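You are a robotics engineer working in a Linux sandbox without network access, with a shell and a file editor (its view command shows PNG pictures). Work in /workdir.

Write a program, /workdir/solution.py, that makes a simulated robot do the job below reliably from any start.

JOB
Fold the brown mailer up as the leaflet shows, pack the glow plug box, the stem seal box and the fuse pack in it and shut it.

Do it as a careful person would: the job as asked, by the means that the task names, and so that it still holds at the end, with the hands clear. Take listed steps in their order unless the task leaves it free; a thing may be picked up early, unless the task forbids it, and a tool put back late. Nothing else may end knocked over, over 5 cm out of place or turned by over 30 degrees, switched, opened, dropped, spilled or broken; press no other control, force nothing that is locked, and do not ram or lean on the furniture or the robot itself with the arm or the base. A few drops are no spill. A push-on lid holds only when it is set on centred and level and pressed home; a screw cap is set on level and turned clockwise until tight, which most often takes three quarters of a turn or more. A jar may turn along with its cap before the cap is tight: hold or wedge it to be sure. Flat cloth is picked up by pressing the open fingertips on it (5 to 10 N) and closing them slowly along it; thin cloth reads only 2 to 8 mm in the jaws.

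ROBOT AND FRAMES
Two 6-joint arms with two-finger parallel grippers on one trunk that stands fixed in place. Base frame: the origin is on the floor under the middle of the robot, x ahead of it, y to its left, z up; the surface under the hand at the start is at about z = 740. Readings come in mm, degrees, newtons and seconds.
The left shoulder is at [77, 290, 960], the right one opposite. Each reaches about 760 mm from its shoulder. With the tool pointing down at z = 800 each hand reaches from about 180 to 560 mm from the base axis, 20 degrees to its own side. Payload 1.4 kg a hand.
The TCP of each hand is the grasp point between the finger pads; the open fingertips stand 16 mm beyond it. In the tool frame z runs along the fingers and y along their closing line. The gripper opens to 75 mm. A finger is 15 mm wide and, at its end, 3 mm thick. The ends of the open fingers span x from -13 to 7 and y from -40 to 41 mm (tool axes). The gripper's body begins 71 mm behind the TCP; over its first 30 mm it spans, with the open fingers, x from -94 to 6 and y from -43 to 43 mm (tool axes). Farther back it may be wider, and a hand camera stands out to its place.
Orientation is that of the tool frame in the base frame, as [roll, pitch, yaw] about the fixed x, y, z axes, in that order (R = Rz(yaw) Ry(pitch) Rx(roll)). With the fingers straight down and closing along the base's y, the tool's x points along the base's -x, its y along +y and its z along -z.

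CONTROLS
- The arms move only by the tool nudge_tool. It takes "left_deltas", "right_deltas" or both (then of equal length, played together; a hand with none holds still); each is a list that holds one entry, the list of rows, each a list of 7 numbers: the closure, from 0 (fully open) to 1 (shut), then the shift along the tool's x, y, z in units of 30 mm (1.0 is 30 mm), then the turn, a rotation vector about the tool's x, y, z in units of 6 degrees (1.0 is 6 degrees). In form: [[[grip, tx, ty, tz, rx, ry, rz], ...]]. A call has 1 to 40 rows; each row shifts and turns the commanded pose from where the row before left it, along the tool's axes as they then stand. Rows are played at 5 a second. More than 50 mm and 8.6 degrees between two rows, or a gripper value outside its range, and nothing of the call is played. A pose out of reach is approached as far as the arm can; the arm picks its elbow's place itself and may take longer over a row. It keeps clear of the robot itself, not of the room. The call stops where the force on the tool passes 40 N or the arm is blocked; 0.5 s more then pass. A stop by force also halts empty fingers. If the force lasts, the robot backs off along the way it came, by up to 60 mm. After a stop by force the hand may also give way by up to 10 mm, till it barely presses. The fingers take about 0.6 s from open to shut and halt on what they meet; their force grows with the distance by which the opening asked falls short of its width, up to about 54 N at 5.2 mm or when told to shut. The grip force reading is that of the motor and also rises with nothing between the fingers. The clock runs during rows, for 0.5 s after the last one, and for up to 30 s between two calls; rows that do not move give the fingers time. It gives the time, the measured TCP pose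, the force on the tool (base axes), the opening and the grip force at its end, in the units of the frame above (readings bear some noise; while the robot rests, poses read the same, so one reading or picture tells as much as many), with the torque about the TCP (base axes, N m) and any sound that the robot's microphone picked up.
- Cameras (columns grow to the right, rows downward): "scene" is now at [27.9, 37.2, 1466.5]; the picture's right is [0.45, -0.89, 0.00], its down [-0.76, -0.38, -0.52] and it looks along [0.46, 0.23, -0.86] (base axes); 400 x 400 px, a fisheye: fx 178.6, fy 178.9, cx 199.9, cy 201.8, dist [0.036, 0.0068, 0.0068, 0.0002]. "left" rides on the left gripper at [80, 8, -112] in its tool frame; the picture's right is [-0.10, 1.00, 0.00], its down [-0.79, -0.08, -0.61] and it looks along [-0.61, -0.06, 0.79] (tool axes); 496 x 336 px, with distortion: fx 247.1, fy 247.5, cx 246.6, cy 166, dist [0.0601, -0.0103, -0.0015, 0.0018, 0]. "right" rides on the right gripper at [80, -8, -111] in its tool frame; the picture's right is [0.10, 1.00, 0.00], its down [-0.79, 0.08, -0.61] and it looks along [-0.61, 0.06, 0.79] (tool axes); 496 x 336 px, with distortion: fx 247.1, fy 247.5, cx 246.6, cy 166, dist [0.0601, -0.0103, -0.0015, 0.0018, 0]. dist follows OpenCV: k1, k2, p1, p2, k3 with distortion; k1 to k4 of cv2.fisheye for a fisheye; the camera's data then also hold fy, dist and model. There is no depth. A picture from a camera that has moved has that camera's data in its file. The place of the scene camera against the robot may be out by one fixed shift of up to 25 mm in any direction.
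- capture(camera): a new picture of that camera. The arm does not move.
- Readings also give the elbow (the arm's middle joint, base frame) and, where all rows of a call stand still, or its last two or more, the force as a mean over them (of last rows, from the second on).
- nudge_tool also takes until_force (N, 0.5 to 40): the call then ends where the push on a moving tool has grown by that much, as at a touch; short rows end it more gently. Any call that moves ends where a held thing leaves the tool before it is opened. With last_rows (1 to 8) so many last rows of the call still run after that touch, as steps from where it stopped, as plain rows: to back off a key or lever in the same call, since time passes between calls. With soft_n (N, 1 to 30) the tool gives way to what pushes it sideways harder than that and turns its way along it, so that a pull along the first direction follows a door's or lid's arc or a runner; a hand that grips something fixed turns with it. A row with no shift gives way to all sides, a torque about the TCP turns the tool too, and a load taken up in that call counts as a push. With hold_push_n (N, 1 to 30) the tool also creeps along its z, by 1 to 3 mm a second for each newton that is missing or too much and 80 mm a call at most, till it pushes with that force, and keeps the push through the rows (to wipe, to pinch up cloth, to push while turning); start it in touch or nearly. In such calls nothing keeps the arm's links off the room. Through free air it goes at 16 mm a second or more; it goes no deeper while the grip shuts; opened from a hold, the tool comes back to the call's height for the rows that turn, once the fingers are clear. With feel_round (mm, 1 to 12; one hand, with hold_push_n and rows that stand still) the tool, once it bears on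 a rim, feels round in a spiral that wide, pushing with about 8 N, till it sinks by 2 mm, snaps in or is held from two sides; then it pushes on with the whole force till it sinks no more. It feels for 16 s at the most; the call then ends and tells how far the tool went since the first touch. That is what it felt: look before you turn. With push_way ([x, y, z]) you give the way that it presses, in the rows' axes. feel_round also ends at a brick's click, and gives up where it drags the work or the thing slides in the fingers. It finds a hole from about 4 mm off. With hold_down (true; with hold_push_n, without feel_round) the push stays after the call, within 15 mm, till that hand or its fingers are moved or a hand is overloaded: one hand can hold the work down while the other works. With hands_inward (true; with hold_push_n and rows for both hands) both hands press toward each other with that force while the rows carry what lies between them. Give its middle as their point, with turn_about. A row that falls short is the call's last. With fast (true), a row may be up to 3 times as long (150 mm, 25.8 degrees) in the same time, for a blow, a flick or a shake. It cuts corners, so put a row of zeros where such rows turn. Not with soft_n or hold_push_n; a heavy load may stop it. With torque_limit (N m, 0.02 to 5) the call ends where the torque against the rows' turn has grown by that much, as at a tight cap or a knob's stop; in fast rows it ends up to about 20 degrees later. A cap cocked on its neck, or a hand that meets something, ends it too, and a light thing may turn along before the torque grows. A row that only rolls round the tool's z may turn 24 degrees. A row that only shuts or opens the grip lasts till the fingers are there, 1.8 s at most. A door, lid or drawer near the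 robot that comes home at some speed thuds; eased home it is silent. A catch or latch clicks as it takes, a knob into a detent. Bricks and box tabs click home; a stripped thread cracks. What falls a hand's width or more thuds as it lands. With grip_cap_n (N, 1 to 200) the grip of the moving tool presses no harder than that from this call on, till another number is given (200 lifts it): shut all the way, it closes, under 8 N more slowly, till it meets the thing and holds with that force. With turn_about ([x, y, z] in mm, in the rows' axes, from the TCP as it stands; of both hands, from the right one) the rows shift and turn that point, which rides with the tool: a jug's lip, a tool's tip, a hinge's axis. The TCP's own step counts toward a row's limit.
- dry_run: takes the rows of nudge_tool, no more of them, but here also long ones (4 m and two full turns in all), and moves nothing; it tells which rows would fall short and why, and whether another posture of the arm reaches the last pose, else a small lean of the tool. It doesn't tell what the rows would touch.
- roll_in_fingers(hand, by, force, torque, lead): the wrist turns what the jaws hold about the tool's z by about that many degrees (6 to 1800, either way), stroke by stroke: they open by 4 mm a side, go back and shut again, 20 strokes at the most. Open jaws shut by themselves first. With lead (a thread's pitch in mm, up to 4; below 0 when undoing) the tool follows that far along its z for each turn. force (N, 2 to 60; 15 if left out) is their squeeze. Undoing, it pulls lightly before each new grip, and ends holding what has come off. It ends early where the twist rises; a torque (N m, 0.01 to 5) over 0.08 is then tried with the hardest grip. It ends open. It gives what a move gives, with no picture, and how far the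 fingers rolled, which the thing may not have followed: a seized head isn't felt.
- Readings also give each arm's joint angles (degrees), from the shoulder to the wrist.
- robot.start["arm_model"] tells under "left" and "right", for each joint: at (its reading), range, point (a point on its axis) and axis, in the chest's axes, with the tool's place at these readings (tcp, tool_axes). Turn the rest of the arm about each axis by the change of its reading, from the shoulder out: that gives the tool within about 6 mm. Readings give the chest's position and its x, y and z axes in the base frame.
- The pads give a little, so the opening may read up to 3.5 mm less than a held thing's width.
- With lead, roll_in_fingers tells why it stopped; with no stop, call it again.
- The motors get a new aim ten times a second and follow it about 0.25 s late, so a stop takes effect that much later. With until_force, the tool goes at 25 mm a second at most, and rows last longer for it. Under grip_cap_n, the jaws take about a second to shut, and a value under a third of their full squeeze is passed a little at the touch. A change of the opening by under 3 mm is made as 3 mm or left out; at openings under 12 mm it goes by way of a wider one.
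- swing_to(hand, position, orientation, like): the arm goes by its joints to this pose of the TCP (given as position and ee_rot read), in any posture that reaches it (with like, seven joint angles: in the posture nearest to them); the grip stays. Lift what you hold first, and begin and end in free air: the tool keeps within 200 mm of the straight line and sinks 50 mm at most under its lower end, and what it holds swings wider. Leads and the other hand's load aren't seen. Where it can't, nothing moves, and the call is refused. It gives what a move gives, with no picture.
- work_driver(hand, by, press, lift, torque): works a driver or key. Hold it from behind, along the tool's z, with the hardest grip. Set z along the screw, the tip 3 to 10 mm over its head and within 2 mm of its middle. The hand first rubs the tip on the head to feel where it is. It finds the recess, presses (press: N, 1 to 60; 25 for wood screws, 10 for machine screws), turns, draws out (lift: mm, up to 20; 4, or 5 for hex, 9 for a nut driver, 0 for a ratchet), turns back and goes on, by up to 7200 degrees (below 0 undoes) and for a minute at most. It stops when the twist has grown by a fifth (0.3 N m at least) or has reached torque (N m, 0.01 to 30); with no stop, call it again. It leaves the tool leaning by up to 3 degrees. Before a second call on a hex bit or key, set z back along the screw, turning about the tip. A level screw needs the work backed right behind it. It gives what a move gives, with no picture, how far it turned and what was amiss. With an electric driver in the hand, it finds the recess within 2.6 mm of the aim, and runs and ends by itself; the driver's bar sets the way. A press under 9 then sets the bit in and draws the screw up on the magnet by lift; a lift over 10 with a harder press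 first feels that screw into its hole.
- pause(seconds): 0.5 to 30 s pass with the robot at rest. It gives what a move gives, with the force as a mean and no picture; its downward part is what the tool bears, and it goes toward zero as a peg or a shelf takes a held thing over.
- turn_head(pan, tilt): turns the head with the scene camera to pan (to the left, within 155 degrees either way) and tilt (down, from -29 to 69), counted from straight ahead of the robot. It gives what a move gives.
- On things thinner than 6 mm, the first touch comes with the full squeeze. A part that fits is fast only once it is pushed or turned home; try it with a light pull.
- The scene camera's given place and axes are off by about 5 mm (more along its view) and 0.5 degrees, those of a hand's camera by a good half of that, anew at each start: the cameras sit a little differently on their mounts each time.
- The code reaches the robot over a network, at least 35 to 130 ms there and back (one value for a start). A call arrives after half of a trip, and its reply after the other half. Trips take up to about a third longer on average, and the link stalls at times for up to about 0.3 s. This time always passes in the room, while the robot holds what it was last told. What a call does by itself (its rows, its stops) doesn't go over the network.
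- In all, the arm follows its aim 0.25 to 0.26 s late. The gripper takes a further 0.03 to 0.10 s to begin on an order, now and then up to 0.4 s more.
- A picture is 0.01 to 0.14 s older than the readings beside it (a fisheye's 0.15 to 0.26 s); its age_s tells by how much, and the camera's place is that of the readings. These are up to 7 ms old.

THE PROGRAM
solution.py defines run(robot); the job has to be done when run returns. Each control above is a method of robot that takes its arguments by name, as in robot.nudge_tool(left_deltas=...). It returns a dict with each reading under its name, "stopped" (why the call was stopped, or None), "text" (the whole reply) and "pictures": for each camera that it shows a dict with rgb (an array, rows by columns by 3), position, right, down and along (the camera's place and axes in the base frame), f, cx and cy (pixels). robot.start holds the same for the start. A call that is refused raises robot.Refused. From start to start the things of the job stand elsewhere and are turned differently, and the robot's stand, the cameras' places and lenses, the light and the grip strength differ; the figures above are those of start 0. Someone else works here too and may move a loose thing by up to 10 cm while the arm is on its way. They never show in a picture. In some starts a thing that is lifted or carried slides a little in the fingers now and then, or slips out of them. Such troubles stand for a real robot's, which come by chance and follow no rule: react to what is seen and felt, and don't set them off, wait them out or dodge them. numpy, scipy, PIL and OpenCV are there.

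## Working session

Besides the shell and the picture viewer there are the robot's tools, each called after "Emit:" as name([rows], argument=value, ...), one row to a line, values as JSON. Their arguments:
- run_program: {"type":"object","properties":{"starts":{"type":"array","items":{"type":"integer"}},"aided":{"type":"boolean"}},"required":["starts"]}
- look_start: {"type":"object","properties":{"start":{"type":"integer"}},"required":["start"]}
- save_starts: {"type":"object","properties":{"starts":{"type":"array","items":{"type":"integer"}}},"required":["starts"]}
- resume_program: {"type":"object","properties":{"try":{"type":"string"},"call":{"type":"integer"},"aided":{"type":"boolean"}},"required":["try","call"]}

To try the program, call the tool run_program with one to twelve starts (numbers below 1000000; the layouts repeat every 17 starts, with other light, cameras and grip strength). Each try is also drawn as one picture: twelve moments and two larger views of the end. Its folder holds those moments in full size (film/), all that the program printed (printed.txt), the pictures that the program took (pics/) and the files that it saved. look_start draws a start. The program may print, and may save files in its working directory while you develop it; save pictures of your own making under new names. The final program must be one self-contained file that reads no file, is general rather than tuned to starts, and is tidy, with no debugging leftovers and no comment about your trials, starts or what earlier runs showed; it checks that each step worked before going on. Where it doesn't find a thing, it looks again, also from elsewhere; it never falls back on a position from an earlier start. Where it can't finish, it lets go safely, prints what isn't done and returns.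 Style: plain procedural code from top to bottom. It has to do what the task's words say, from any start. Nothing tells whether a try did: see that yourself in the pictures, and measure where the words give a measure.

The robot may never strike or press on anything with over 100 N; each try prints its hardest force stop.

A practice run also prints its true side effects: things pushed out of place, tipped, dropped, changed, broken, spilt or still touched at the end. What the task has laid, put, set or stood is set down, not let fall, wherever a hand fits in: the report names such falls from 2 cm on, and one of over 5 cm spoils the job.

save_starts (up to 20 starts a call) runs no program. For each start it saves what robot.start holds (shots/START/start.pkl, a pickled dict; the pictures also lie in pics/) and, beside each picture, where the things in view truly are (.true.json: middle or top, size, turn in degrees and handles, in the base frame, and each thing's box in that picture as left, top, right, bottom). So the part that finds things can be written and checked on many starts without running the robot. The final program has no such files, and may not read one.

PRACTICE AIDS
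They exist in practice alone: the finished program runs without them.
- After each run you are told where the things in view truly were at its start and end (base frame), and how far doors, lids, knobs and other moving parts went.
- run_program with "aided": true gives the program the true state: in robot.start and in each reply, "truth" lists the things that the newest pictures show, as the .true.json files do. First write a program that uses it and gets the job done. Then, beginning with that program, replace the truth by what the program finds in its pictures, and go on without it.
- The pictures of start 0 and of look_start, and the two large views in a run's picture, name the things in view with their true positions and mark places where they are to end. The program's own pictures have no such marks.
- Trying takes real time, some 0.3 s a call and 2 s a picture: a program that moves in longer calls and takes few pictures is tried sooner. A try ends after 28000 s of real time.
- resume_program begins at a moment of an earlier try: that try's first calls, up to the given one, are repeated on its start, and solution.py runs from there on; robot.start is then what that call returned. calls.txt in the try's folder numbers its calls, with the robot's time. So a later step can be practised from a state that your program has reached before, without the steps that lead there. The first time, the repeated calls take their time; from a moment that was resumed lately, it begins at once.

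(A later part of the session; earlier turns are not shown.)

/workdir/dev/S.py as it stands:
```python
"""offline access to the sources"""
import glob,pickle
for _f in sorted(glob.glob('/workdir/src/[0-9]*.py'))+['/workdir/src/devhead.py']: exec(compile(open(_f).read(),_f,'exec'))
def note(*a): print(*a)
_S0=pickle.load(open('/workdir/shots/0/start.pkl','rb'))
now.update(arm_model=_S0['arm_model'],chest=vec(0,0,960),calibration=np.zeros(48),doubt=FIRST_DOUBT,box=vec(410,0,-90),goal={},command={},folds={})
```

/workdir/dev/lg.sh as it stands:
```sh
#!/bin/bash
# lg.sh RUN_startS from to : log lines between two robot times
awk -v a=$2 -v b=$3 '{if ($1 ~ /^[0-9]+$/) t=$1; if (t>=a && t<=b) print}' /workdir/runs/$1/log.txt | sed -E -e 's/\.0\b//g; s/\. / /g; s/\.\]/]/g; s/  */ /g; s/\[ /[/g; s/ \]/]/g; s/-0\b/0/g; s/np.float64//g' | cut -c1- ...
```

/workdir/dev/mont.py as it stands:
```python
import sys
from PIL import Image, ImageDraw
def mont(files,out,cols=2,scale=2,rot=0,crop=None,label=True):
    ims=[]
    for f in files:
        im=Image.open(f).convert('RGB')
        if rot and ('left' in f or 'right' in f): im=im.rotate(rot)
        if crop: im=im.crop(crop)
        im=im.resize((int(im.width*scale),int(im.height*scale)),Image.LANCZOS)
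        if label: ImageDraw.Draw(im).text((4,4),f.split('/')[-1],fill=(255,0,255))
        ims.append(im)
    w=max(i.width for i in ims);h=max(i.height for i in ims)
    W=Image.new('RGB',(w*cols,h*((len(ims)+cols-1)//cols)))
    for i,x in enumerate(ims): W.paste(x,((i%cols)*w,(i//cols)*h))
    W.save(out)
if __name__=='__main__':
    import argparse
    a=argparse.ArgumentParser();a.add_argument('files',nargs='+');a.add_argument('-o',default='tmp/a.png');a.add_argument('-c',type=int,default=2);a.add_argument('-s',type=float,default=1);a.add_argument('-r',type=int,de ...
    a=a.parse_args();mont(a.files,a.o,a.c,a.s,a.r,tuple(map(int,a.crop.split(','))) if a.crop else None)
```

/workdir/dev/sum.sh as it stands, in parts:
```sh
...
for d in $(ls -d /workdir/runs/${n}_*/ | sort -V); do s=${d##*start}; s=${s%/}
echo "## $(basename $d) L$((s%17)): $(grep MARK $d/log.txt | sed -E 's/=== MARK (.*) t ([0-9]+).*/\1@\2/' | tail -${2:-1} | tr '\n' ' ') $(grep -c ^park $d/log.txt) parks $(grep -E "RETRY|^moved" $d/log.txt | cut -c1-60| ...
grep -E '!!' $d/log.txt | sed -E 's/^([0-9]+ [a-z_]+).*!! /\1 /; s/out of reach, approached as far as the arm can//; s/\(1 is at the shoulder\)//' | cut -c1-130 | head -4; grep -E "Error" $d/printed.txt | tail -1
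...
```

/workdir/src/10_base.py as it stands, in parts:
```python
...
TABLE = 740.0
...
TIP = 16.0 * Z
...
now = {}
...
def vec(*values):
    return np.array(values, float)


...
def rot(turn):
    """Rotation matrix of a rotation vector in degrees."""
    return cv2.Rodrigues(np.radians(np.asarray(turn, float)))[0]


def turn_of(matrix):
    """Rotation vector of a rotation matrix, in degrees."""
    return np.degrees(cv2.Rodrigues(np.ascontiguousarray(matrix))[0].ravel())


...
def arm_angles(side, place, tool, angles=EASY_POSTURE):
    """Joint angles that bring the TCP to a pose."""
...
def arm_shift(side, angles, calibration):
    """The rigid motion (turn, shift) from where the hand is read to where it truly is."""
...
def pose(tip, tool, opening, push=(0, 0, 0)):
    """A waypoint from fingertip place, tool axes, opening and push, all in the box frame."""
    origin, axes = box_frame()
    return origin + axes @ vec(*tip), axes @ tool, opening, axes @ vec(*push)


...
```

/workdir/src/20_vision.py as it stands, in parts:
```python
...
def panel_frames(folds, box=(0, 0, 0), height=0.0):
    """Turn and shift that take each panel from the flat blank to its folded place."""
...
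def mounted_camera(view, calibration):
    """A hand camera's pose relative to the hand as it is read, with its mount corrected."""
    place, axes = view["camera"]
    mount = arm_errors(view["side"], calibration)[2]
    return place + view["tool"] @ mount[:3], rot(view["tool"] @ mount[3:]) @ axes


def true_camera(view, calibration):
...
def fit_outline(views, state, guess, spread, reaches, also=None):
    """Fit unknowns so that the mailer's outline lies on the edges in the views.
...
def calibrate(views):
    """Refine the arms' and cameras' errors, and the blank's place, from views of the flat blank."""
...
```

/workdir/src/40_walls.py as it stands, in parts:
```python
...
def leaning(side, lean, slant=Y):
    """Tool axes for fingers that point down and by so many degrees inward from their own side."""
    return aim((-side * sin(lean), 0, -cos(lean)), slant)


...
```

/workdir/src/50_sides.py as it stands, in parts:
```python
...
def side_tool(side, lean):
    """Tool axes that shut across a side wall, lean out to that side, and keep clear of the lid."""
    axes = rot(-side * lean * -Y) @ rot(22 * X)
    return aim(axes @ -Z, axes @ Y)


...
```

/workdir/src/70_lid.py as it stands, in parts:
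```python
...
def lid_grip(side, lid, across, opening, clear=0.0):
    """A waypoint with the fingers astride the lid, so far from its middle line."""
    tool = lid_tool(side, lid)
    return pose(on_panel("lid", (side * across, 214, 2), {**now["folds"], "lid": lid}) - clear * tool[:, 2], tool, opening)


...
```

```bash
cd /workdir; for s in 1719 1722 1723 1724 1728; do echo "== $s"; dev/lg.sh 061_start$s 0 2000 | sed -n '/MARK ears/,/MARK sides/p' | grep -E "roll_side|heard|MARK first|MARK sides" | cut -c1-170; dev/lg.sh 061_start$s 0 2000 | grep -c pinch_unde; done
```

```text
== 1719
645 roll_side r[88 -2 92] e[1 6 1] F[-3 1 -5] o55 Ri=14 Ro=90
649 roll_side r[87 7 44] e[-3 15 7] F[-2 1 -3] o30 box(421,-6,-91) Lbe=86 Lfe=88 Ri=43 !! stopped in row 16 (right hand): LEFT
656 seat_tabs r[97 -6 14] e[-1 2 2] F[-1 1 0] o16 box(421,-5,-92) Lbe=84 Lfe=89 Rbe=90 Ri=99 heard: click, click stopped in row 8 (right hand): LEFT
=== MARK first side t 697.1 (419,-1,-93) Lbe=84 Lfe=87 Ri=88 B=90 F=88 Rfe=6 Ro=90 Rbe=90 own [404 5 -93]
762 roll_side l[-86 -11 94] e[1 -3 2] F[2 2 -4] o55 box(430,17,-97) Lbe=90 Lfe=90 Li=14 Lo=90 Lt=25
766 roll_side l[-82 -3 41] e[7 5 4] F[1 3 -5] o31 box(431,13,-98) F=90 Li=44 Lt=100
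788 bear_down l[-99 19 13] e[0 1 1] F[-1 1 -10] o15 Li=99 Lt=81 heard: click, click
=== MARK sides t 819.4 (434,17,-97) Lbe=90 Lfe=90 Li=88 Lo=90 Lt=92 Ri=88 B=89 F=89 Rfe=6 Ro=90 Rbe=90 Rt=91 own [419 21 -96]
16
== 1722
691 roll_side r[87 -11 98] e[0 -3 6] F[-7 4 -10] o55 Rbe=90 Ri=14 Ro=90
695 roll_side r[85 -2 43] e[-5 6 6] F[-3 1 -6] o31 box(406,-13,-94) Lbe=92 Lfe=96 Ri=42
714 bear_down r[99 17 13] e[0 -1 4] F[0 4 -11] o15 Ri=98 heard: click, click
=== MARK first side t 746.2 (408,-12,-94) F=88 Lfe=88 Rfe=5 B=90 Lbe=83 Rbe=90 Ro=90 Ri=89 own [392 -2 -92]
772 roll_side l[-85 -10 97] e[2 -2 5] F[1 1 -4] o55 box(409,-13,-94 z2 t1) Lbe=90 Lfe=90 Li=14 Lo=90 Lt=25
776 roll_side l[-81 -2 45] e[9 6 8] F[2 1 -5] o30 box(412,-21,-95 z2 t1) F=89 Li=41 Lt=100
802 pinch_unde l[-98 21 14] e[2 3 4] F[1 1 -5] o15 Li=99 Lt=80 heard: click, click
=== MARK sides t 830.2 (411,-12,-94) F=89 Lfe=90 Rfe=5 B=89 Lbe=90 Li=88 Lo=90 Lt=92 Rbe=90 Ro=90 Rt=91 Ri=89 own [395 -3 -92]
18
== 1723
674 roll_side r[86 -14 94] e[-1 -6 2] F[-2 1 -4] o55 box(388,-11,-98) Lfe=91 Rbe=90 Ri=14 Ro=90 Rt=25
678 roll_side r[83 -6 42] e[-7 2 5] F[0 1 -6] o30 box(391,-6,-98) F=86 Lbe=95 Lfe=95 Ri=43 Rt=100
695 pinch_unde r[99 17 12] e[-1 -1 1] F[0 1 -6] o15 Ri=99 Rt=80 heard: click, click
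=== MARK first side t 720 (392,-5,-97) F=87 Rbe=90 Rfe=90 Ri=88 Ro=90 Rt=91 B=89 Lbe=85 Lfe=87 own [390 5 -96]
745 roll_side l[-87 -11 95] e[1 -3 3] F[2 1 -4] o55 box(392,-5,-98 z1 t1) Lbe=90 Lfe=90 Li=14 Lo=90 Lt=25
749 roll_side l[-82 -2 44] e[8 6 7] F[2 0 -5] o31 box(392,-12,-99) Li=40 Lt=100
770 bear_down l[-97 17 12] e[3 -1 2] F[2 5 -7] o15 box(401,-11,-100 z1 t1) B=89 Li=99 Lt=81 heard: click, click
=== MARK sides t 803.1 (397,-6,-99) F=89 Rbe=90 Rfe=90 Ri=88 Ro=90 Rt=91 B=89 Lbe=90 Lfe=90 Li=88 Lo=90 Lt=91 own [396 3 -97]
14
== 1724
701 roll_side r[88 -10 93] e[1 -2 2] F[-2 0 -3] o55 Ri=14 Ro=90
705 roll_side r[88 -3 44] e[-2 5 7] F[0 -1 -2] o32 box(393,-1,-91) Lbe=90 Lfe=92 Ri=40 !! stopped in row 16 (right hand): LEFT
722 bear_down r[100 17 12] e[0 -1 2] F[-1 2 -8] o14 Ri=99 heard: click, click
=== MARK first side t 749.3 (391,4,-93) F=89 Lbe=85 Lfe=88 B=90 Rbe=90 Rfe=4 Ro=90 Rt=91 Ri=88 own [387 -1 -94]
815 roll_side l[-86 -10 93] e[1 -2 1] F[2 1 -4] o55 box(417,17,-95) Lbe=90 Lfe=90 Li=14 Lo=90 Lt=26
820 roll_side l[-84 -4 39] e[5 4 2] F[0 2 -3] o31 box(416,13,-95) F=90 Li=50 Lo=89 Lt=98
842 bear_down l[-99 18 13] e[1 0 4] F[1 3 -12] o15 Li=98 Lt=82 heard: click, click
=== MARK sides t 872.2 (419,16,-95) F=89 Lbe=90 Lfe=90 Li=88 Lo=90 Lt=91 B=90 Rbe=90 Rfe=4 Ro=90 Rt=91 Ri=88 own [415 10 -95]
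14
== 1728
760 roll_side r[87 -10 95] e[0 -2 4] F[-5 2 -6] o55 Lbe=88 Ri=14 Ro=90
764 roll_side r[87 0 42] e[-2 8 5] F[-2 1 -6] o30 box(389,4,-88) Lbe=90 Lfe=91 Ri=44
783 bear_down r[99 16 13] e[-1 -2 2] F[-2 5 -9] o15 Ri=99 heard: click, click
=== MARK first side t 816.4 (389,8,-89) Rbe=90 Ri=88 Ro=90 B=88 F=89 Lbe=84 Lfe=88 own [386 5 -91]
884 roll_side l[-86 -10 93] e[1 -2 1] F[2 1 -4] o55 box(413,22,-91) Lbe=90 Lfe=90 Li=14 Lo=90 Lt=26
888 roll_side l[-82 -2 42] e[8 6 5] F[0 -1 -5] o31 box(414,16,-92) F=90 Li=44 Lt=100
908 pinch_unde l[-99 18 13] e[1 0 2] F[1 3 -5] o15 Li=99 Lt=80 heard: click, click
=== MARK sides t 936.7 (416,21,-91) Rbe=90 Ri=89 Ro=90 Rt=91 B=89 F=89 Lbe=90 Lfe=90 Li=88 Lo=90 Lt=91 own [413 16 -92]
14
```

```bash
cd /workdir; for s in 1724 1723; do echo "== $s"; dev/lg.sh 061_start$s 0 2000 | sed -n '/MARK packed/,$p' | cut -c1-180; done
```

```text
== 1724
=== MARK packed t 1076 (421,17,-94) F=89 Lbe=90 Lfe=90 Li=88 Lo=90 Lt=91 B=89 Rbe=90 Rfe=4 Ro=90 Rt=91 Ri=88 own [415 10 -95]
1083 pinch_lid r[79 52 151] e[3 0 -2] F[1 -1 -2] o50 
1085 pinch_lid r[78 52 151] e[2 1 -2] F[-1 -1 -4] o2 B=90 lid=6 Rw=1
1090 sweep_wing l[-124 99 158] e[-1 -4 -2] F[2 -5 1] o60 box(422,17,-94) Lw=2
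1096 sweep_wing l[-75 48 155] e[-2 -4 2] F[1 5 -1] o60 box(423,17,-95) B=91 Lw=120
1098 fold_wings l[-64 50 153] e[-1 -2 0] F[1 -1 1] o21 box(425,18,-95) F=90 Lw=152 lid=5
1100 fold_wings l[-64 50 153] e[-1 -1 0] F[3 -5 0] o6 box(423,16,-94) Lw=172 lid=6 Rw=2
1102 fold_wings r[79 53 150] e[3 2 -3] F[-1 3 0] o50 box(423,15,-93) Rw=1
1104 fold_wings r[207 54 171] e[4 5 -4] F[1 3 -1] o50 lid=5
1108 sweep_wing r[127 102 158] e[3 -1 -2] F[0 0 -2] o60 box(423,14,-92) Rw=2
1113 sweep_wing r[88 50 148] e[5 3 -5] F[-3 4 0] o60 box(422,14,-92) Rw=100
1117 fold_wings l[-64 -1 130] e[-1 -3 2] F[2 1 -4] o6 r[88 2 119] e[5 2 -6] F[-2 0 -2] o60 box(421,15,-92 z2 t1) lid=44 Rw=98
1119 fold_wings r[132 6 126] e[4 6 -4] F[1 -2 3] o60 box(421,15,-92 z1 t1) lid=45 Rw=88
1120 fold_wings r[192 7 166] e[4 7 -3] F[1 0 3] o60 box(421,15,-92)
=== MARK wings t 1121.7 (422,15,-92) F=90 Lbe=90 Lfe=90 Li=88 Lo=90 Lt=91 B=91 Rbe=90 Rfe=4 Ro=90 Rt=91 Lw=172 lid=45 Rw=88 Ri=88 own [415 10 -95]
1129 tuck_in r[35 -36 204] e[5 1 -6] F[-3 2 1] o0 
1136 tuck_in r[34 -23 102] e[4 1 -7] F[-2 5 -2] o0 box(436,18,-89) lid=48 tuck=118
1137 tuck_in l[-67 5 123] e[-4 6 0] F[-1 -3 -2] o6 r[36 -24 92] e[6 0 -10] F[-1 2 -2] o0 box(437,19,-89) lid=51
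1138 tuck_in l[-66 2 119] e[-3 7 1] F[-1 -2 -3] o6 r[35 -25 85] e[5 0 -10] F[-1 1 -3] o0 box(438,19,-88) lid=54 tuck=117
1140 tuck_in l[-67 -1 115] e[-4 6 1] F[0 -2 -2] o6 r[34 -28 79] e[4 -1 -10] F[-1 2 -2] o0 box(438,20,-88) lid=58 tuck=114
1141 tuck_in l[-66 -3 111] e[-3 7 2] F[0 -1 -4] o6 r[34 -32 74] e[4 1 -9] F[-1 0 -2] o0 lid=62 tuck=110
1142 tuck_in l[-67 -6 106] e[-4 7 2] F[0 -2 -4] o6 r[33 -33 74] e[3 5 -3] F[0 1 -5] o0 box(438,21,-88) lid=67 tuck=108
1145 tuck_in r[29 -69 96] e[-1 5 -6] F[2 -1 3] o0 box(437,20,-88) F=89 lid=66 tuck=104
1149 press_lid r[17 -17 115] e[2 10 -1] F[1 -1 -4] o0 lid=67
=== MARK tucked t 1149.7 (437,20,-88) F=89 Lbe=90 Lfe=90 Li=88 Lo=90 Lt=91 B=91 Rbe=90 Rfe=4 Ro=90 Rt=91 Lw=172 lid=67 Rw=88 tuck=104 Ri=88 own [415 10 -95]
1151 press_lid l[-66 -9 104] e[-3 3 1] F[1 -1 0] o20 
1155 press_lid l[-144 -21 107] e[-2 2 -1] F[-2 -1 3] o20 
1164 press_lid r[17 -27 77] e[2 9 -2] F[-1 -1 -3] o0 lid=88 tuck=91
1170 press_lid r[17 -26 71] e[2 10 0] F[-2 1 -10] o0 lid=91 tuck=88
1173 press_lid r[19 -30 102] e[4 6 -9] F[0 0 2] o0 
=== MARK shut t 1180.8 (437,20,-88) F=89 Lbe=90 Lfe=90 Li=88 Lo=90 Lt=91 B=91 Rbe=90 Rfe=4 Ro=90 Rt=91 Lw=172 lid=91 Rw=88 tuck=88 Ri=88 own [415 10 -95]
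== 1723
=== MARK packed t 988.8 (406,-2,-101) F=89 Rbe=90 Rfe=90 Ri=88 Ro=90 Rt=91 B=89 Lbe=90 Lfe=90 Li=88 Lo=90 Lt=91 own [396 3 -97]
996 pinch_lid r[76 50 155] e[0 -2 2] F[0 0 -2] o50 lid=-1
998 pinch_lid r[75 52 155] e[-1 0 2] F[-1 -1 -2] o2 box(405,-2,-101) B=91 lid=5 Rw=-1
1003 sweep_wing l[-127 93 156] e[-3 -11 -4] F[2 -3 1] o60 box(406,-2,-102) Lw=-4
1008 sweep_wing l[-77 44 153] e[-4 -8 -1] F[0 3 -2] o60 box(407,-1,-102) Lw=-1 Rw=-2
1010 fold_wings l[-67 46 151] e[-4 -5 -2] F[1 -1 0] o20 box(403,-2,-100) F=90 Lw=1 Rw=0
1012 fold_wings l[-67 48 152] e[-4 -3 -2] F[1 -1 -1] o2 box(400,-3,-98) Rw=2
1014 fold_wings r[76 50 154] e[0 -1 1] F[-1 2 -1] o50 box(398,-3,-98) Rw=1
1016 fold_wings r[204 51 173] e[1 2 -3] F[1 3 0] o50 box(397,-3,-98) lid=4
1020 sweep_wing r[123 101 163] e[-1 -3 3] F[0 0 -2] o60 
1025 sweep_wing r[86 46 153] e[3 -1 0] F[-5 3 0] o60 box(392,-1,-99) Rw=94
1029 fold_wings l[-67 -7 129] e[-4 -9 2] F[4 0 -4] o2 r[85 -1 123] e[1 -1 -1] F[-3 1 -2] o60 box(391,-1,-99) lid=43 Rw=97
1031 fold_wings r[129 4 131] e[1 4 1] F[1 -2 3] o60 Rw=88
1032 fold_wings r[189 5 172] e[1 6 3] F[2 0 2] o60 
=== MARK wings t 1033.5 (391,-1,-99) F=90 Rbe=90 Rfe=90 Ri=88 Ro=90 Rt=91 B=91 Lbe=90 Lfe=90 Li=88 Lo=90 Lt=91 lid=43 Rw=88 own [396 3 -97]
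1041 tuck_in r[34 -40 212] e[4 -3 1] F[-3 2 1] o0 box(391,-2,-99)
1048 tuck_in r[15 -7 145] e[-15 16 36] F[-2 6 -14] o0 box(423,6,-96 z5 t2) lid=53 tuck=23
1049 tuck_in l[-73 6 121] e[-10 8 -2] F[0 -5 2] o3 r[14 -8 138] e[-16 16 37] F[-1 7 -14] o0 box(422,6,-95 z4 t2) lid=56 tuck=21
1050 tuck_in l[-73 3 117] e[-10 8 -2] F[1 -5 0] o3 r[14 -10 132] e[-16 15 36] F[-1 6 -14] o0 box(421,6,-95 z4 t2) Li=85 lid=60 tuck=18
1051 tuck_in l[-74 0 112] e[-11 8 -2] F[1 -6 0] o3 r[13 -13 125] e[-17 15 36] F[-3 6 -16] o0 box(420,6,-95 z3 t1) lid=62 tuck=16
1052 tuck_in l[-74 -3 106] e[-11 7 -3] F[5 0 0] o3 r[12 -16 119] e[-18 16 36] F[-1 3 -14] o0 box(419,5,-94) Li=84 lid=65 tuck=13
1054 tuck_in l[-73 -6 102] e[-10 6 -2] F[3 -4 -1] o3 r[11 -21 114] e[-19 17 36] F[-1 0 -13] o0 box(418,4,-94) lid=68 tuck=11
1057 tuck_in r[20 -61 124] e[-10 13 22] F[2 -7 -2] o0 box(386,-8,-103 z5 t4) lid=64 tuck=9
1060 press_lid r[17 -28 120] e[2 -1 4] F[0 0 -2] o0 box(391,-6,-100 z3 t1) lid=63
=== MARK tucked t 1061.5 (391,-6,-100 z3 t1) F=90 Rbe=90 Rfe=90 Ri=88 Ro=90 Rt=91 B=91 Lbe=90 Lfe=90 Li=84 Lo=90 Lt=91 lid=63 tuck=9 Rw=88 own [396 3 -97]
1063 press_lid l[-65 -21 108] e[-2 -8 4] F[1 1 -2] o20 box(389,-5,-100) Li=85 lid=59
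1067 press_lid l[-144 -29 111] e[-3 -6 3] F[-1 -1 3] o20 box(386,8,-98) lid=57
1076 press_lid r[11 -32 85] e[-4 4 6] F[-1 0 -5] o0 lid=82
1083 press_lid r[11 -33 76] e[-4 3 8] F[-1 1 -11] o0 lid=88 tuck=7
1086 press_lid r[13 -34 110] e[-2 2 1] F[-1 -1 2] o0 lid=67
=== MARK shut t 1093.6 (386,8,-98) F=90 Rbe=90 Rfe=90 Ri=88 Ro=90 Rt=91 B=91 Lbe=90 Lfe=90 Li=85 Lw=-11 Lo=90 Lt=91 lid=67 tuck=7 Rw=88 own [396 3 -97]
```

```bash
cd /workdir; python3 dev/mont.py $(for s in 1719 1722 1723 1724 1728; do ls runs/061_start$s/pics/*scene.png | tail -1; done) -o tmp/a.png -s 3.5 -c 3 --crop 130,150,270,270
```

```text
(no output)
```

View /workdir/tmp/a.png

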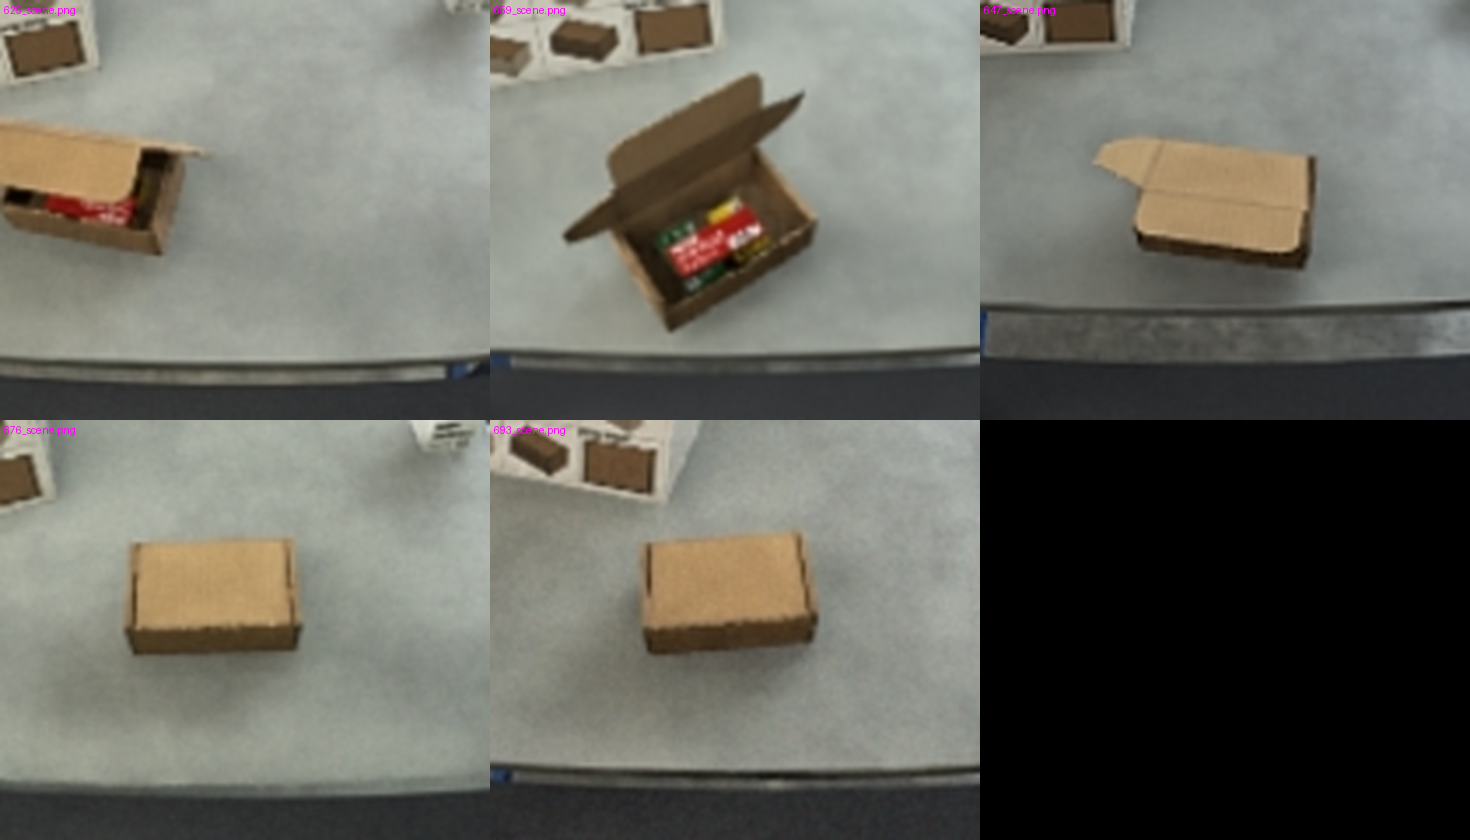

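```bash
cd /workdir; for s in 1719 1722 1728; do echo "== $s"; dev/lg.sh 061_start$s 0 2000 | sed -n '/MARK packed/,$p' | cut -c1-150 | head -5; done; dev/lg.sh 061_start1728 1175 2000 | sed -n '/MARK wings/,$p' | cut -c1-170 | sed -n '3,9p'; for s in 1719 1722 1723 1724 1728; do grep -h -E "MARK (back|front|ears|first side|sides|packed)" runs/061_start$s/log.txt | sed -E 's/=== MARK ([a-z ]+) t [0-9.]+ (\([^)]*\)).* own/\1 \2/' | tr '\n' ' '; echo; done
```

```text
== 1719
=== MARK packed t 992.9 (444,15,-94) Lbe=90 Lfe=90 Li=88 Lo=90 Lt=92 Ri=88 B=89 F=89 Rfe=6 Ro=90 Rbe=90 tuck=6 Rt=91 own [419 21 -96]
1000 pinch_lid r[79 47 153] e[3 -4 0] F[-1 5 -1] o50 box(446,15,-92) Rw=-3
1002 pinch_lid r[78 49 153] e[2 -3 -1] F[-1 1 -1] o0 Rw=-1
1007 sweep_wing l[-124 98 152] e[0 -6 -8] F[2 -5 1] o60 box(446,15,-93) Lw=-1
1012 sweep_wing l[-75 49 151] e[-2 -3 -3] F[0 5 0] o60 box(447,15,-93) Lw=-2
== 1722
=== MARK packed t 1015.2 (413,-13,-94) F=89 Lfe=90 Rfe=5 B=89 Lbe=90 Li=88 Lo=90 Lt=92 Rbe=90 Ro=90 Rt=91 Ri=89 own [395 -3 -92]
1022 pinch_lid r[73 51 166] e[-3 0 12] F[-2 1 -4] o50 box(403,41,-84) Rw=-1
1024 pinch_lid r[75 52 159] e[-1 1 5] F[0 0 -2] o0 box(402,44,-84) B=90 lid=0 Rw=0
1030 sweep_wing l[-123 100 161] e[1 -3 1] F[1 -5 2] o60 
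1034 sweep_wing l[-75 53 155] e[-2 1 2] F[0 4 0] o60 box(384,40,-75) B=91 Lw=2 lid=4
== 1728
=== MARK packed t 1129.6 (418,22,-91) Rbe=90 Ri=89 Ro=90 Rt=91 B=89 F=90 Lbe=90 Lfe=90 Li=88 Lo=90 Lt=91 own [413 16 -92]
1137 pinch_lid r[75 50 155] e[-1 -1 2] F[0 1 -1] o50 
1139 pinch_lid r[75 51 156] e[-1 0 2] F[-1 3 -3] o2 box(417,21,-91) B=91 lid=5
1144 sweep_wing l[-122 100 160] e[2 -4 0] F[2 -4 1] o60 Lw=3
1149 sweep_wing l[-74 48 155] e[-1 -4 2] F[2 4 -1] o60 box(418,21,-91) Lw=120 Rw=1
back (417,-3,-86) [404.   1. -85.] front (390,-8,-93) [377.  -4. -92.] ears (401,-7,-92) [386.  -3. -91.] first side (419,-1,-93) [404.   5. -93.] sides (434,17,-97) [419.  21. -96.] packed (444,15,-94) [419.  21. -96.] 
back (419,-7,-87) [404.   3. -86.] front (388,-13,-93) [372.  -4. -92.] ears (394,-15,-94) [378.  -6. -92.] first side (408,-12,-94) [392.  -2. -92.] sides (411,-12,-94) [395.  -3. -92.] packed (413,-13,-94) [395.  -3. -92.] 
back (408,-10,-88) [408.  -1. -85.] front (372,-9,-95) [372.  -2. -93.] ears (379,-10,-96) [377.  -0. -95.] first side (392,-5,-97) [390.   5. -96.] sides (397,-6,-99) [396.   3. -97.] packed (406,-2,-101) [396.   3. -97.] 
back (409,6,-84) [405.   0. -85.] front (375,2,-91) [371.  -4. -91.] ears (380,0,-90) [374.  -5. -91.] first side (391,4,-93) [387.  -1. -94.] sides (419,16,-95) [415.  10. -95.] packed (421,17,-94) [415.  10. -95.] 
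back (407,3,-84) [404.  -1. -85.] front (370,6,-88) [368.   2. -89.] ears (375,3,-88) [371.   0. -89.] first side (389,8,-89) [386.   5. -91.] sides (416,21,-91) [413.  16. -92.] packed (418,22,-91) [413.  16. -92.] 
```

```bash
cd /workdir/dev; cat > tcal.py <<'E'
from S import *
import S,sys
def surveys(run):
    V=[pickle.load(open(f,'rb')) for f in sorted(glob.glob(run+'/view*.pkl'))];out=[]
    for i in range(len(V)-17):
        if [v['side'] for v in V[i:i+17]]==[0]+[-1]*8+[1]*8:
            t=[t for v in V[i:i+17] for t in v['truth'] or [] if t['name']=='brown mailer'][0]
            out.append((V[i:i+17],vec(*t['centre'][:2],t['yaw'])))
    return out
def tip_err(side,w,cal):
    q=arm_angles(side,w[0]-w[1]@TIP,w[1]);R,t=arm_shift(side,q,cal);return R@w[0]+t-w[0]
def poses():
    now['box']=vec(410,0,-90);now['folds']={'back':90}
    return [(s,w) for s in (-1,1) for w in (pose((s*157,97,0),leaning(s,10),0),pose((s*100,0,20),side_tool(s,0),0),lid_grip(s,0,76,0))]
def pnp(v,box):
    cam=true_camera(v,now['calibration']);fr=panel_frames({},box,TABLE)
    def state(x): return fr,[(cam[0]+x[:3],rot(x[3:])@cam[1])]
    x,C,n=fit_outline([v],state,np.r_[box[:2]-now['box'][:2],0,0,0,0],np.diag(vec(30,30,30,5,5,5)**2),(25,18,12,8,5,4,3,3))
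    return cam[0]+x[:3]-v['camera'][0],x,np.sqrt(np.diag(C)),n
if __name__=='__main__':
  for run in sorted(glob.glob('/workdir/runs/'+sys.argv[1])):
    SV=surveys(run)
    if len(SV)<2: continue
    now.update(SV[0][0][1]['now']);print(run[-9:])
    for V,t in SV:
        now['box']=V[1]['now']['box'].copy();S.note=lambda *a:0;calibrate(V);print('  gauge',(t-now['box']).round(1),'head',now['calibration'][42:48].round(1),'shoulders',now['calibration'][18:21].round(),now['calibration'][39:42].round())
    if len(sys.argv)>2:
        for v in V:
            d,x,sd,n=pnp(v,t);print('   ',v['side'],'true-read',d.round(),'true-cal',x.round(1),'sd',sd.round(1),n)
    cal=now['calibration'];print('  tip corr',*[tip_err(s,w,cal).round() for s,w in poses()])
E
python3 tcal.py '061*'; python3 tcal.py '061*1722' 1
```

```text
start1719
  gauge [15.6 -3.9 -0.5] head [-11.6 -10.5   0.3  -0.5   0.1   0.4] shoulders [ 1. -1. -4.] [-0.  2. -4.]
  gauge [14.2 -3.2 -0.8] head [-11.8 -11.    0.4  -0.5   0.1   0.5] shoulders [ 1. -2. -4.] [-0.  3. -3.]
  tip corr [-16.   7.  -1.] [-16.  14.  -7.] [-11.   5.  -6.] [-13.   5.  -3.] [-12.  -1.  -3.] [-16.  11. -10.]
start1720
  gauge [ 2.1 -6.2 -1. ] head [-10.2  -3.4   6.7  -0.3   0.2   0.2] shoulders [ 1. -3. -5.] [-0.  3.  0.]
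  gauge [ 1.  -4.7 -0.3] head [-12.5  -2.9   7.8  -0.4   0.1   0.3] shoulders [ 1. -3. -5.] [-0.  3.  0.]
  tip corr [-2.  5. -4.] [-1.  8. -1.] [ -5.   1. -10.] [ 2. 10. -1.] [-2.  9.  1.] [-6.  8.  2.]
start1722
  gauge [14.1 -9.6 -1.7] head [-20.4  11.8   0.3   0.1   0.4   0.8] shoulders [ 3. -3. -6.] [-1.  1. -3.]
  gauge [17.8 -8.4 -1.8] head [-22.7  12.8   0.3  -0.    0.3   0.9] shoulders [  3.  -3. -10.] [-1.  2. -4.]
  tip corr [-21.  15.  -2.] [-17.  23.  -8.] [-14.   7. -14.] [-12.  14.  -3.] [-13.   8.  -4.] [-13.  12.  -5.]
start1723
  gauge [-0.1 -8.8 -2.1] head [-17.   12.    5.6  -0.1   0.2   1.2] shoulders [ 3. -2. -5.] [-2.  1. -1.]
  gauge [ 3.3 -8.  -2.4] head [-17.6  12.5   5.5  -0.2   0.2   1.5] shoulders [ 4. -3. -8.] [-3.  2. -3.]
  tip corr [-10.  15.  -3.] [-7. 19. -8.] [-2. 12. -7.] [ 4. 21. -3.] [-0. 20.  3.] [-10.  19.  -0.]
start1724
  gauge [3.6 3.5 1. ] head [ -6.9 -16.6  -2.4  -0.4   0.1  -0.5] shoulders [-1. -1.  0.] [ 2.  2. -5.]
  gauge [5.1 4.4 0.6] head [ -8.8 -17.   -3.1  -0.4  -0.1  -0.8] shoulders [-2. -1. -1.] [ 2.  3. -4.]
  tip corr [ -1. -10.  -2.] [-3. -8.  1.] [-7. -8. -2.] [-7. -7. -4.] [ -5. -11.  -5.] [-8. -2. -9.]
start1727
  gauge [10.3  1.7  1.1] head [-4.7 -6.7  0.7 -0.1  0.2 -0.6] shoulders [-1.  2. -3.] [ 2. -1. -3.]
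  gauge [8.4 0.1 1.1] head [-5.3 -5.7  0.6 -0.1  0.2 -0.7] shoulders [-1.  1. -4.] [ 2.  0. -3.]
  tip corr [-4. -5. -3.] [-5. -2. -1.] [-8. -6. -8.] [-12.  -6.  -1.] [-11. -11.  -5.] [-7. -4. -4.]
start1728
  gauge [5.9 4.7 1.5] head [-14.2   7.   -4.2   0.2   0.2  -0.4] shoulders [-0. -4.  1.] [ 2.  3. -2.]
  gauge [4.2 3.  1.2] head [-14.2   8.5  -4.8   0.2   0.1  -0.4] shoulders [-0. -4. -1.] [ 2.  3. -1.]
  tip corr [ 1. -9. -3.] [-1. -6.  3.] [ -9. -13.  -9.] [-5. -6. -2.] [-5. -8. -5.] [-3. -5. -2.]
start1722
  gauge [14.1 -9.6 -1.7] head [-20.4  11.8   0.3   0.1   0.4   0.8] shoulders [ 3. -3. -6.] [-1.  1. -3.]
  gauge [17.8 -8.4 -1.8] head [-22.7  12.8   0.3  -0.    0.3   0.9] shoulders [  3.  -3. -10.] [-1.  2. -4.]
    0 true-read [-12.  12.  -4.] true-cal [10.9 -1.2 -4.8  0.  -0.6 -1.4] sd [12.7 21.1 12.2  1.3  1.1  0.7] 213
    -1 true-read [11.  5.  4.] true-cal [26.5 -7.5  2.9  0.4  0.1 -1.7] sd [1.5 0.9 1.7 0.2 0.3 0.1] 424
    -1 true-read [13.  2. -0.] true-cal [ 24.5 -13.5   1.1   0.3  -0.2  -1.7] sd [0.9 1.4 1.  0.3 0.2 0.2] 490
    -1 true-read [ 12.  -2. -16.] true-cal [ 26.3 -14.7   4.1   0.5  -0.2  -1.6] sd [0.8 0.7 1.3 0.2 0.1 0.2] 428
    -1 true-read [ 8. -4. -0.] true-cal [26.  -8.2 -1.3 -0.2 -0.4 -1.7] sd [1.2 0.6 2.3 0.2 0.4 0.2] 387
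    -1 true-read [11. -2. -7.] true-cal [24.8 -2.4  1.4 -0.2  0.4 -1.5] sd [0.8 0.8 1.4 0.2 0.3 0.2] 288
    -1 true-read [10.  9. -1.] true-cal [20.8 -6.  -0.2  0.3 -0.2 -1.9] sd [0.7 0.8 0.8 0.1 0.2 0.1] 484
    -1 true-read [13. 11.  0.] true-cal [ 19.6 -10.8   0.5   0.8  -0.5  -1.7] sd [1.2 1.1 0.8 0.2 0.2 0.2] 332
    -1 true-read [ 7. 11. -7.] true-cal [18.4 -8.5 -0.4  0.3 -0.3 -2.1] sd [1.1 3.4 1.3 0.4 0.2 0.4] 353
    1 true-read [-4.  3. -1.] true-cal [ 9.9 -5.9 -0.4  0.2  0.  -1.7] sd [1.1 0.8 1.1 0.2 0.2 0.1] 487
    1 true-read [-4. -3. -2.] true-cal [  9.2 -11.4  -0.5  -0.1  -0.   -1.8] sd [0.8 0.9 0.7 0.2 0.1 0.1] 471
    1 true-read [-2. -5. -9.] true-cal [  9.5 -13.6   2.   -0.3   0.   -1.8] sd [0.9 0.5 1.8 0.3 0.2 0.2] 364
    1 true-read [-2.  4.  3.] true-cal [ 8.8 -9.4 -0.8  0.2 -0.3 -1.8] sd [0.8 0.7 2.4 0.2 0.3 0.1] 373
    1 true-read [0. 5. 3.] true-cal [12.5 -4.   1.4  0.1  0.3 -2. ] sd [0.6 1.  1.3 0.1 0.2 0.2] 326
    1 true-read [-1.  5. -1.] true-cal [13.7 -3.2 -1.1 -0.1 -0.4 -1.7] sd [0.8 0.9 0.6 0.2 0.2 0.1] 426
    1 true-read [-2. -4.  1.] true-cal [15.  -6.8  1.9 -0.6 -0.1 -1.6] sd [4.1 1.3 2.6 0.4 0.5 0.4] 327
    1 true-read [-2.  3. -2.] true-cal [15.  -6.7 -0.2  0.  -0.3 -1.5] sd [0.7 3.2 1.1 0.4 0.2 0.4] 375
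  tip corr [-21.  15.  -2.] [-17.  23.  -8.] [-14.   7. -14.] [-12.  14.  -3.] [-13.   8.  -4.] [-13.  12.  -5.]
```

```bash
cd /workdir/dev; cat > tcal2.py <<'E'
from tcal import *
out={}
for run in sorted(glob.glob('/workdir/runs/06[01]*')):
    SV=surveys(run)
    if len(SV)<2: continue
    now.update(SV[0][0][1]['now']);S.note=lambda *a:0
    for V,t in SV: now['box']=V[1]['now']['box'].copy();calibrate(V)
    rec=[]
    # true camera poses by PnP against the true blank pose (second survey), expressed as hand pose errors
    for v in V[1:]:
        cam=true_camera(v,now['calibration']);g=rot((t[2]-now['box'][2])*Z);c0=(g@(cam[0]-vec(*now['box'][:2],0))+vec(*t[:2],0),g@cam[1]);fr=panel_frames({},t,TABLE)
        x,C,n=fit_outline([v],lambda x:(fr,[(c0[0]+x[:3],rot(x[3:])@c0[1])]),np.zeros(6),np.diag(vec(4,4,4,1,1,1)**2),(8,5,4,3,3))
        P,A=c0[0]+x[:3],rot(x[3:])@c0[1];p,a=mounted_camera(v,now['calibration']);R=A@a.T
        rec.append((v['side'],v['angles'],R@(v['tcp']-p)+P-v['tcp'],turn_of(R),v['tool'],v['tcp']))
    out[run[-4:]]=rec
pickle.dump(out,open('/workdir/tmp/pnp.pkl','wb'))
for k,rec in out.items():
    for s in(-1,1):
        d=np.array([r[2] for r in rec if r[0]==s]);w=np.array([r[3] for r in rec if r[0]==s]);wt=np.array([r[3]@r[4] for r in rec if r[0]==s])
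        print(k,s,'tcp',d.mean(0).round(),'sd',d.std(0).round(),'rot',w.mean(0).round(1),'sd',w.std(0).round(1),'in tool',wt.mean(0).round(1),'sd',wt.std(0).round(1))
E
python3 tcal2.py
```

```text
1707 -1 tcp [-2. -2. -2.] sd [1. 1. 2.] rot [-0.2 -1.7  1.6] sd [0.5 0.4 0.3] in tool [-0.5 -1.1 -1.1] sd [1.1 1.2 0.8]
1707 1 tcp [ 4. -1. -6.] sd [2. 4. 2.] rot [-1.9 -0.1  2.8] sd [0.6 0.7 0.6] in tool [ 0.5  1.1 -3. ] sd [1.2 0.7 0.5]
1709 -1 tcp [ 1.  2. -5.] sd [2. 3. 3.] rot [1.6 1.7 3.2] sd [0.8 1.8 0.5] in tool [-1.   1.1 -3.8] sd [1.4 0.9 0.6]
1709 1 tcp [ 2. -1. -4.] sd [2. 2. 1.] rot [ 0.2 -0.   2.8] sd [0.9 1.5 0.4] in tool [-1.   0.2 -3. ] sd [0.5 0.8 0.3]
1710 -1 tcp [ 0. -2. -3.] sd [1. 1. 2.] rot [ 1.2 -0.9  0.5] sd [0.3 0.5 0.4] in tool [-1.  -0.1 -0. ] sd [0.6 1.2 0.2]
1710 1 tcp [ 0. -7. -5.] sd [1. 4. 3.] rot [-1.   2.7 -0. ] sd [0.9 0.5 0.2] in tool [-0.6  1.8  0.8] sd [1.7 1.  1. ]
1711 -1 tcp [ 1. -4. -3.] sd [2. 2. 4.] rot [ 2.4 -3.3 -2.5] sd [0.7 0.5 1.1] in tool [-2.1 -0.5  3.7] sd [1.1 2.1 0.4]
1711 1 tcp [ 0. -4. -4.] sd [1. 3. 2.] rot [ 0.1  1.7 -0.5] sd [0.6 0.4 0.3] in tool [-0.9  0.8  0.9] sd [0.9 0.8 0.4]
1713 -1 tcp [-0. -1. -3.] sd [2. 1. 1.] rot [-0.2  0.4  2.7] sd [0.5 1.  0.4] in tool [-0.2 -0.2 -2.9] sd [0.3 0.5 0.2]
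1713 1 tcp [ 1.  1. -2.] sd [1. 1. 2.] rot [ 1.1 -0.6  0.1] sd [0.3 0.5 0.4] in tool [-0.7 -0.9 -0.2] sd [0.6 0.4 0.5]
1719 -1 tcp [ 2.  6. -7.] sd [1. 5. 4.] rot [ 1.2  3.1 -0.6] sd [1.  0.4 0.2] in tool [ 0.8  2.3 -0.2] sd [2.  1.2 1.2]
1719 1 tcp [ 1. -1. -5.] sd [2. 4. 3.] rot [-2.7 -0.1  2.9] sd [0.5 0.6 0.9] in tool [ 1.   1.3 -3.2] sd [1.5 1.  0.7]
1720 -1 tcp [-1. -0. -4.] sd [2. 2. 2.] rot [ 2.1 -1.   0.1] sd [0.2 0.6 0.7] in tool [-1.5  0.4  0.5] sd [1.  1.7 0.3]
1720 1 tcp [-1.  3. -1.] sd [2. 2. 3.] rot [ 1.1 -2.2  2.2] sd [0.7 1.1 0.3] in tool [-0.5 -1.4 -2.9] sd [1.3 0.5 0.7]
1722 -1 tcp [  6.   7. -10.] sd [2. 7. 6.] rot [ 3.5  3.6 -1. ] sd [1.2 0.8 0.6] in tool [-0.4  3.5  0.2] sd [3.3 1.4 1.8]
1722 1 tcp [ 1. -0. -4.] sd [1. 2. 1.] rot [-0.2  1.2 -1.6] sd [0.4 0.6 0.2] in tool [-0.1  0.5  2. ] sd [0.6 0.3 0.3]
1723 -1 tcp [ 2.  5. -7.] sd [1. 5. 4.] rot [1.2 3.1 0.1] sd [1.  0.5 0.3] in tool [ 0.7  2.2 -1. ] sd [1.9 1.2 1.2]
1723 1 tcp [-2.  8. -1.] sd [2. 3. 5.] rot [ 0.5 -4.5  1.6] sd [1.2 0.9 0.4] in tool [ 0.6 -2.4 -3. ] sd [2.3 1.7 1.4]
1724 -1 tcp [-1. -3. -1.] sd [2. 1. 3.] rot [-0.2 -1.6  0.9] sd [0.5 0.4 0.3] in tool [-0.5 -0.8 -0.5] sd [1.1 1.  0.7]
1724 1 tcp [ 1. -2. -6.] sd [2. 4. 2.] rot [-1.9  0.1  2.3] sd [0.6 0.7 0.6] in tool [ 0.5  1.2 -2.6] sd [1.2 0.7 0.5]
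1727 -1 tcp [-0. -2. -3.] sd [1. 1. 1.] rot [ 1.3 -1.   0.8] sd [0.3 0.6 0.4] in tool [-1.2 -0.1 -0.4] sd [0.6 1.4 0.2]
1727 1 tcp [ 0. -7. -5.] sd [2. 4. 3.] rot [-0.9  2.6 -0.1] sd [0.9 0.5 0.2] in tool [-0.5  1.7  0.9] sd [1.6 1.  1. ]
1728 -1 tcp [-0. -3. -3.] sd [2. 1. 4.] rot [ 2.4 -3.4 -1.8] sd [0.7 0.4 1.1] in tool [-2.2 -0.6  3.1] sd [1.2 2.3 0.5]
1728 1 tcp [ 2. -2. -5.] sd [1. 3. 2.] rot [0.  1.5 0.4] sd [0.6 0.4 0.2] in tool [-0.9  0.8 -0. ] sd [0.9 0.8 0.4]
```

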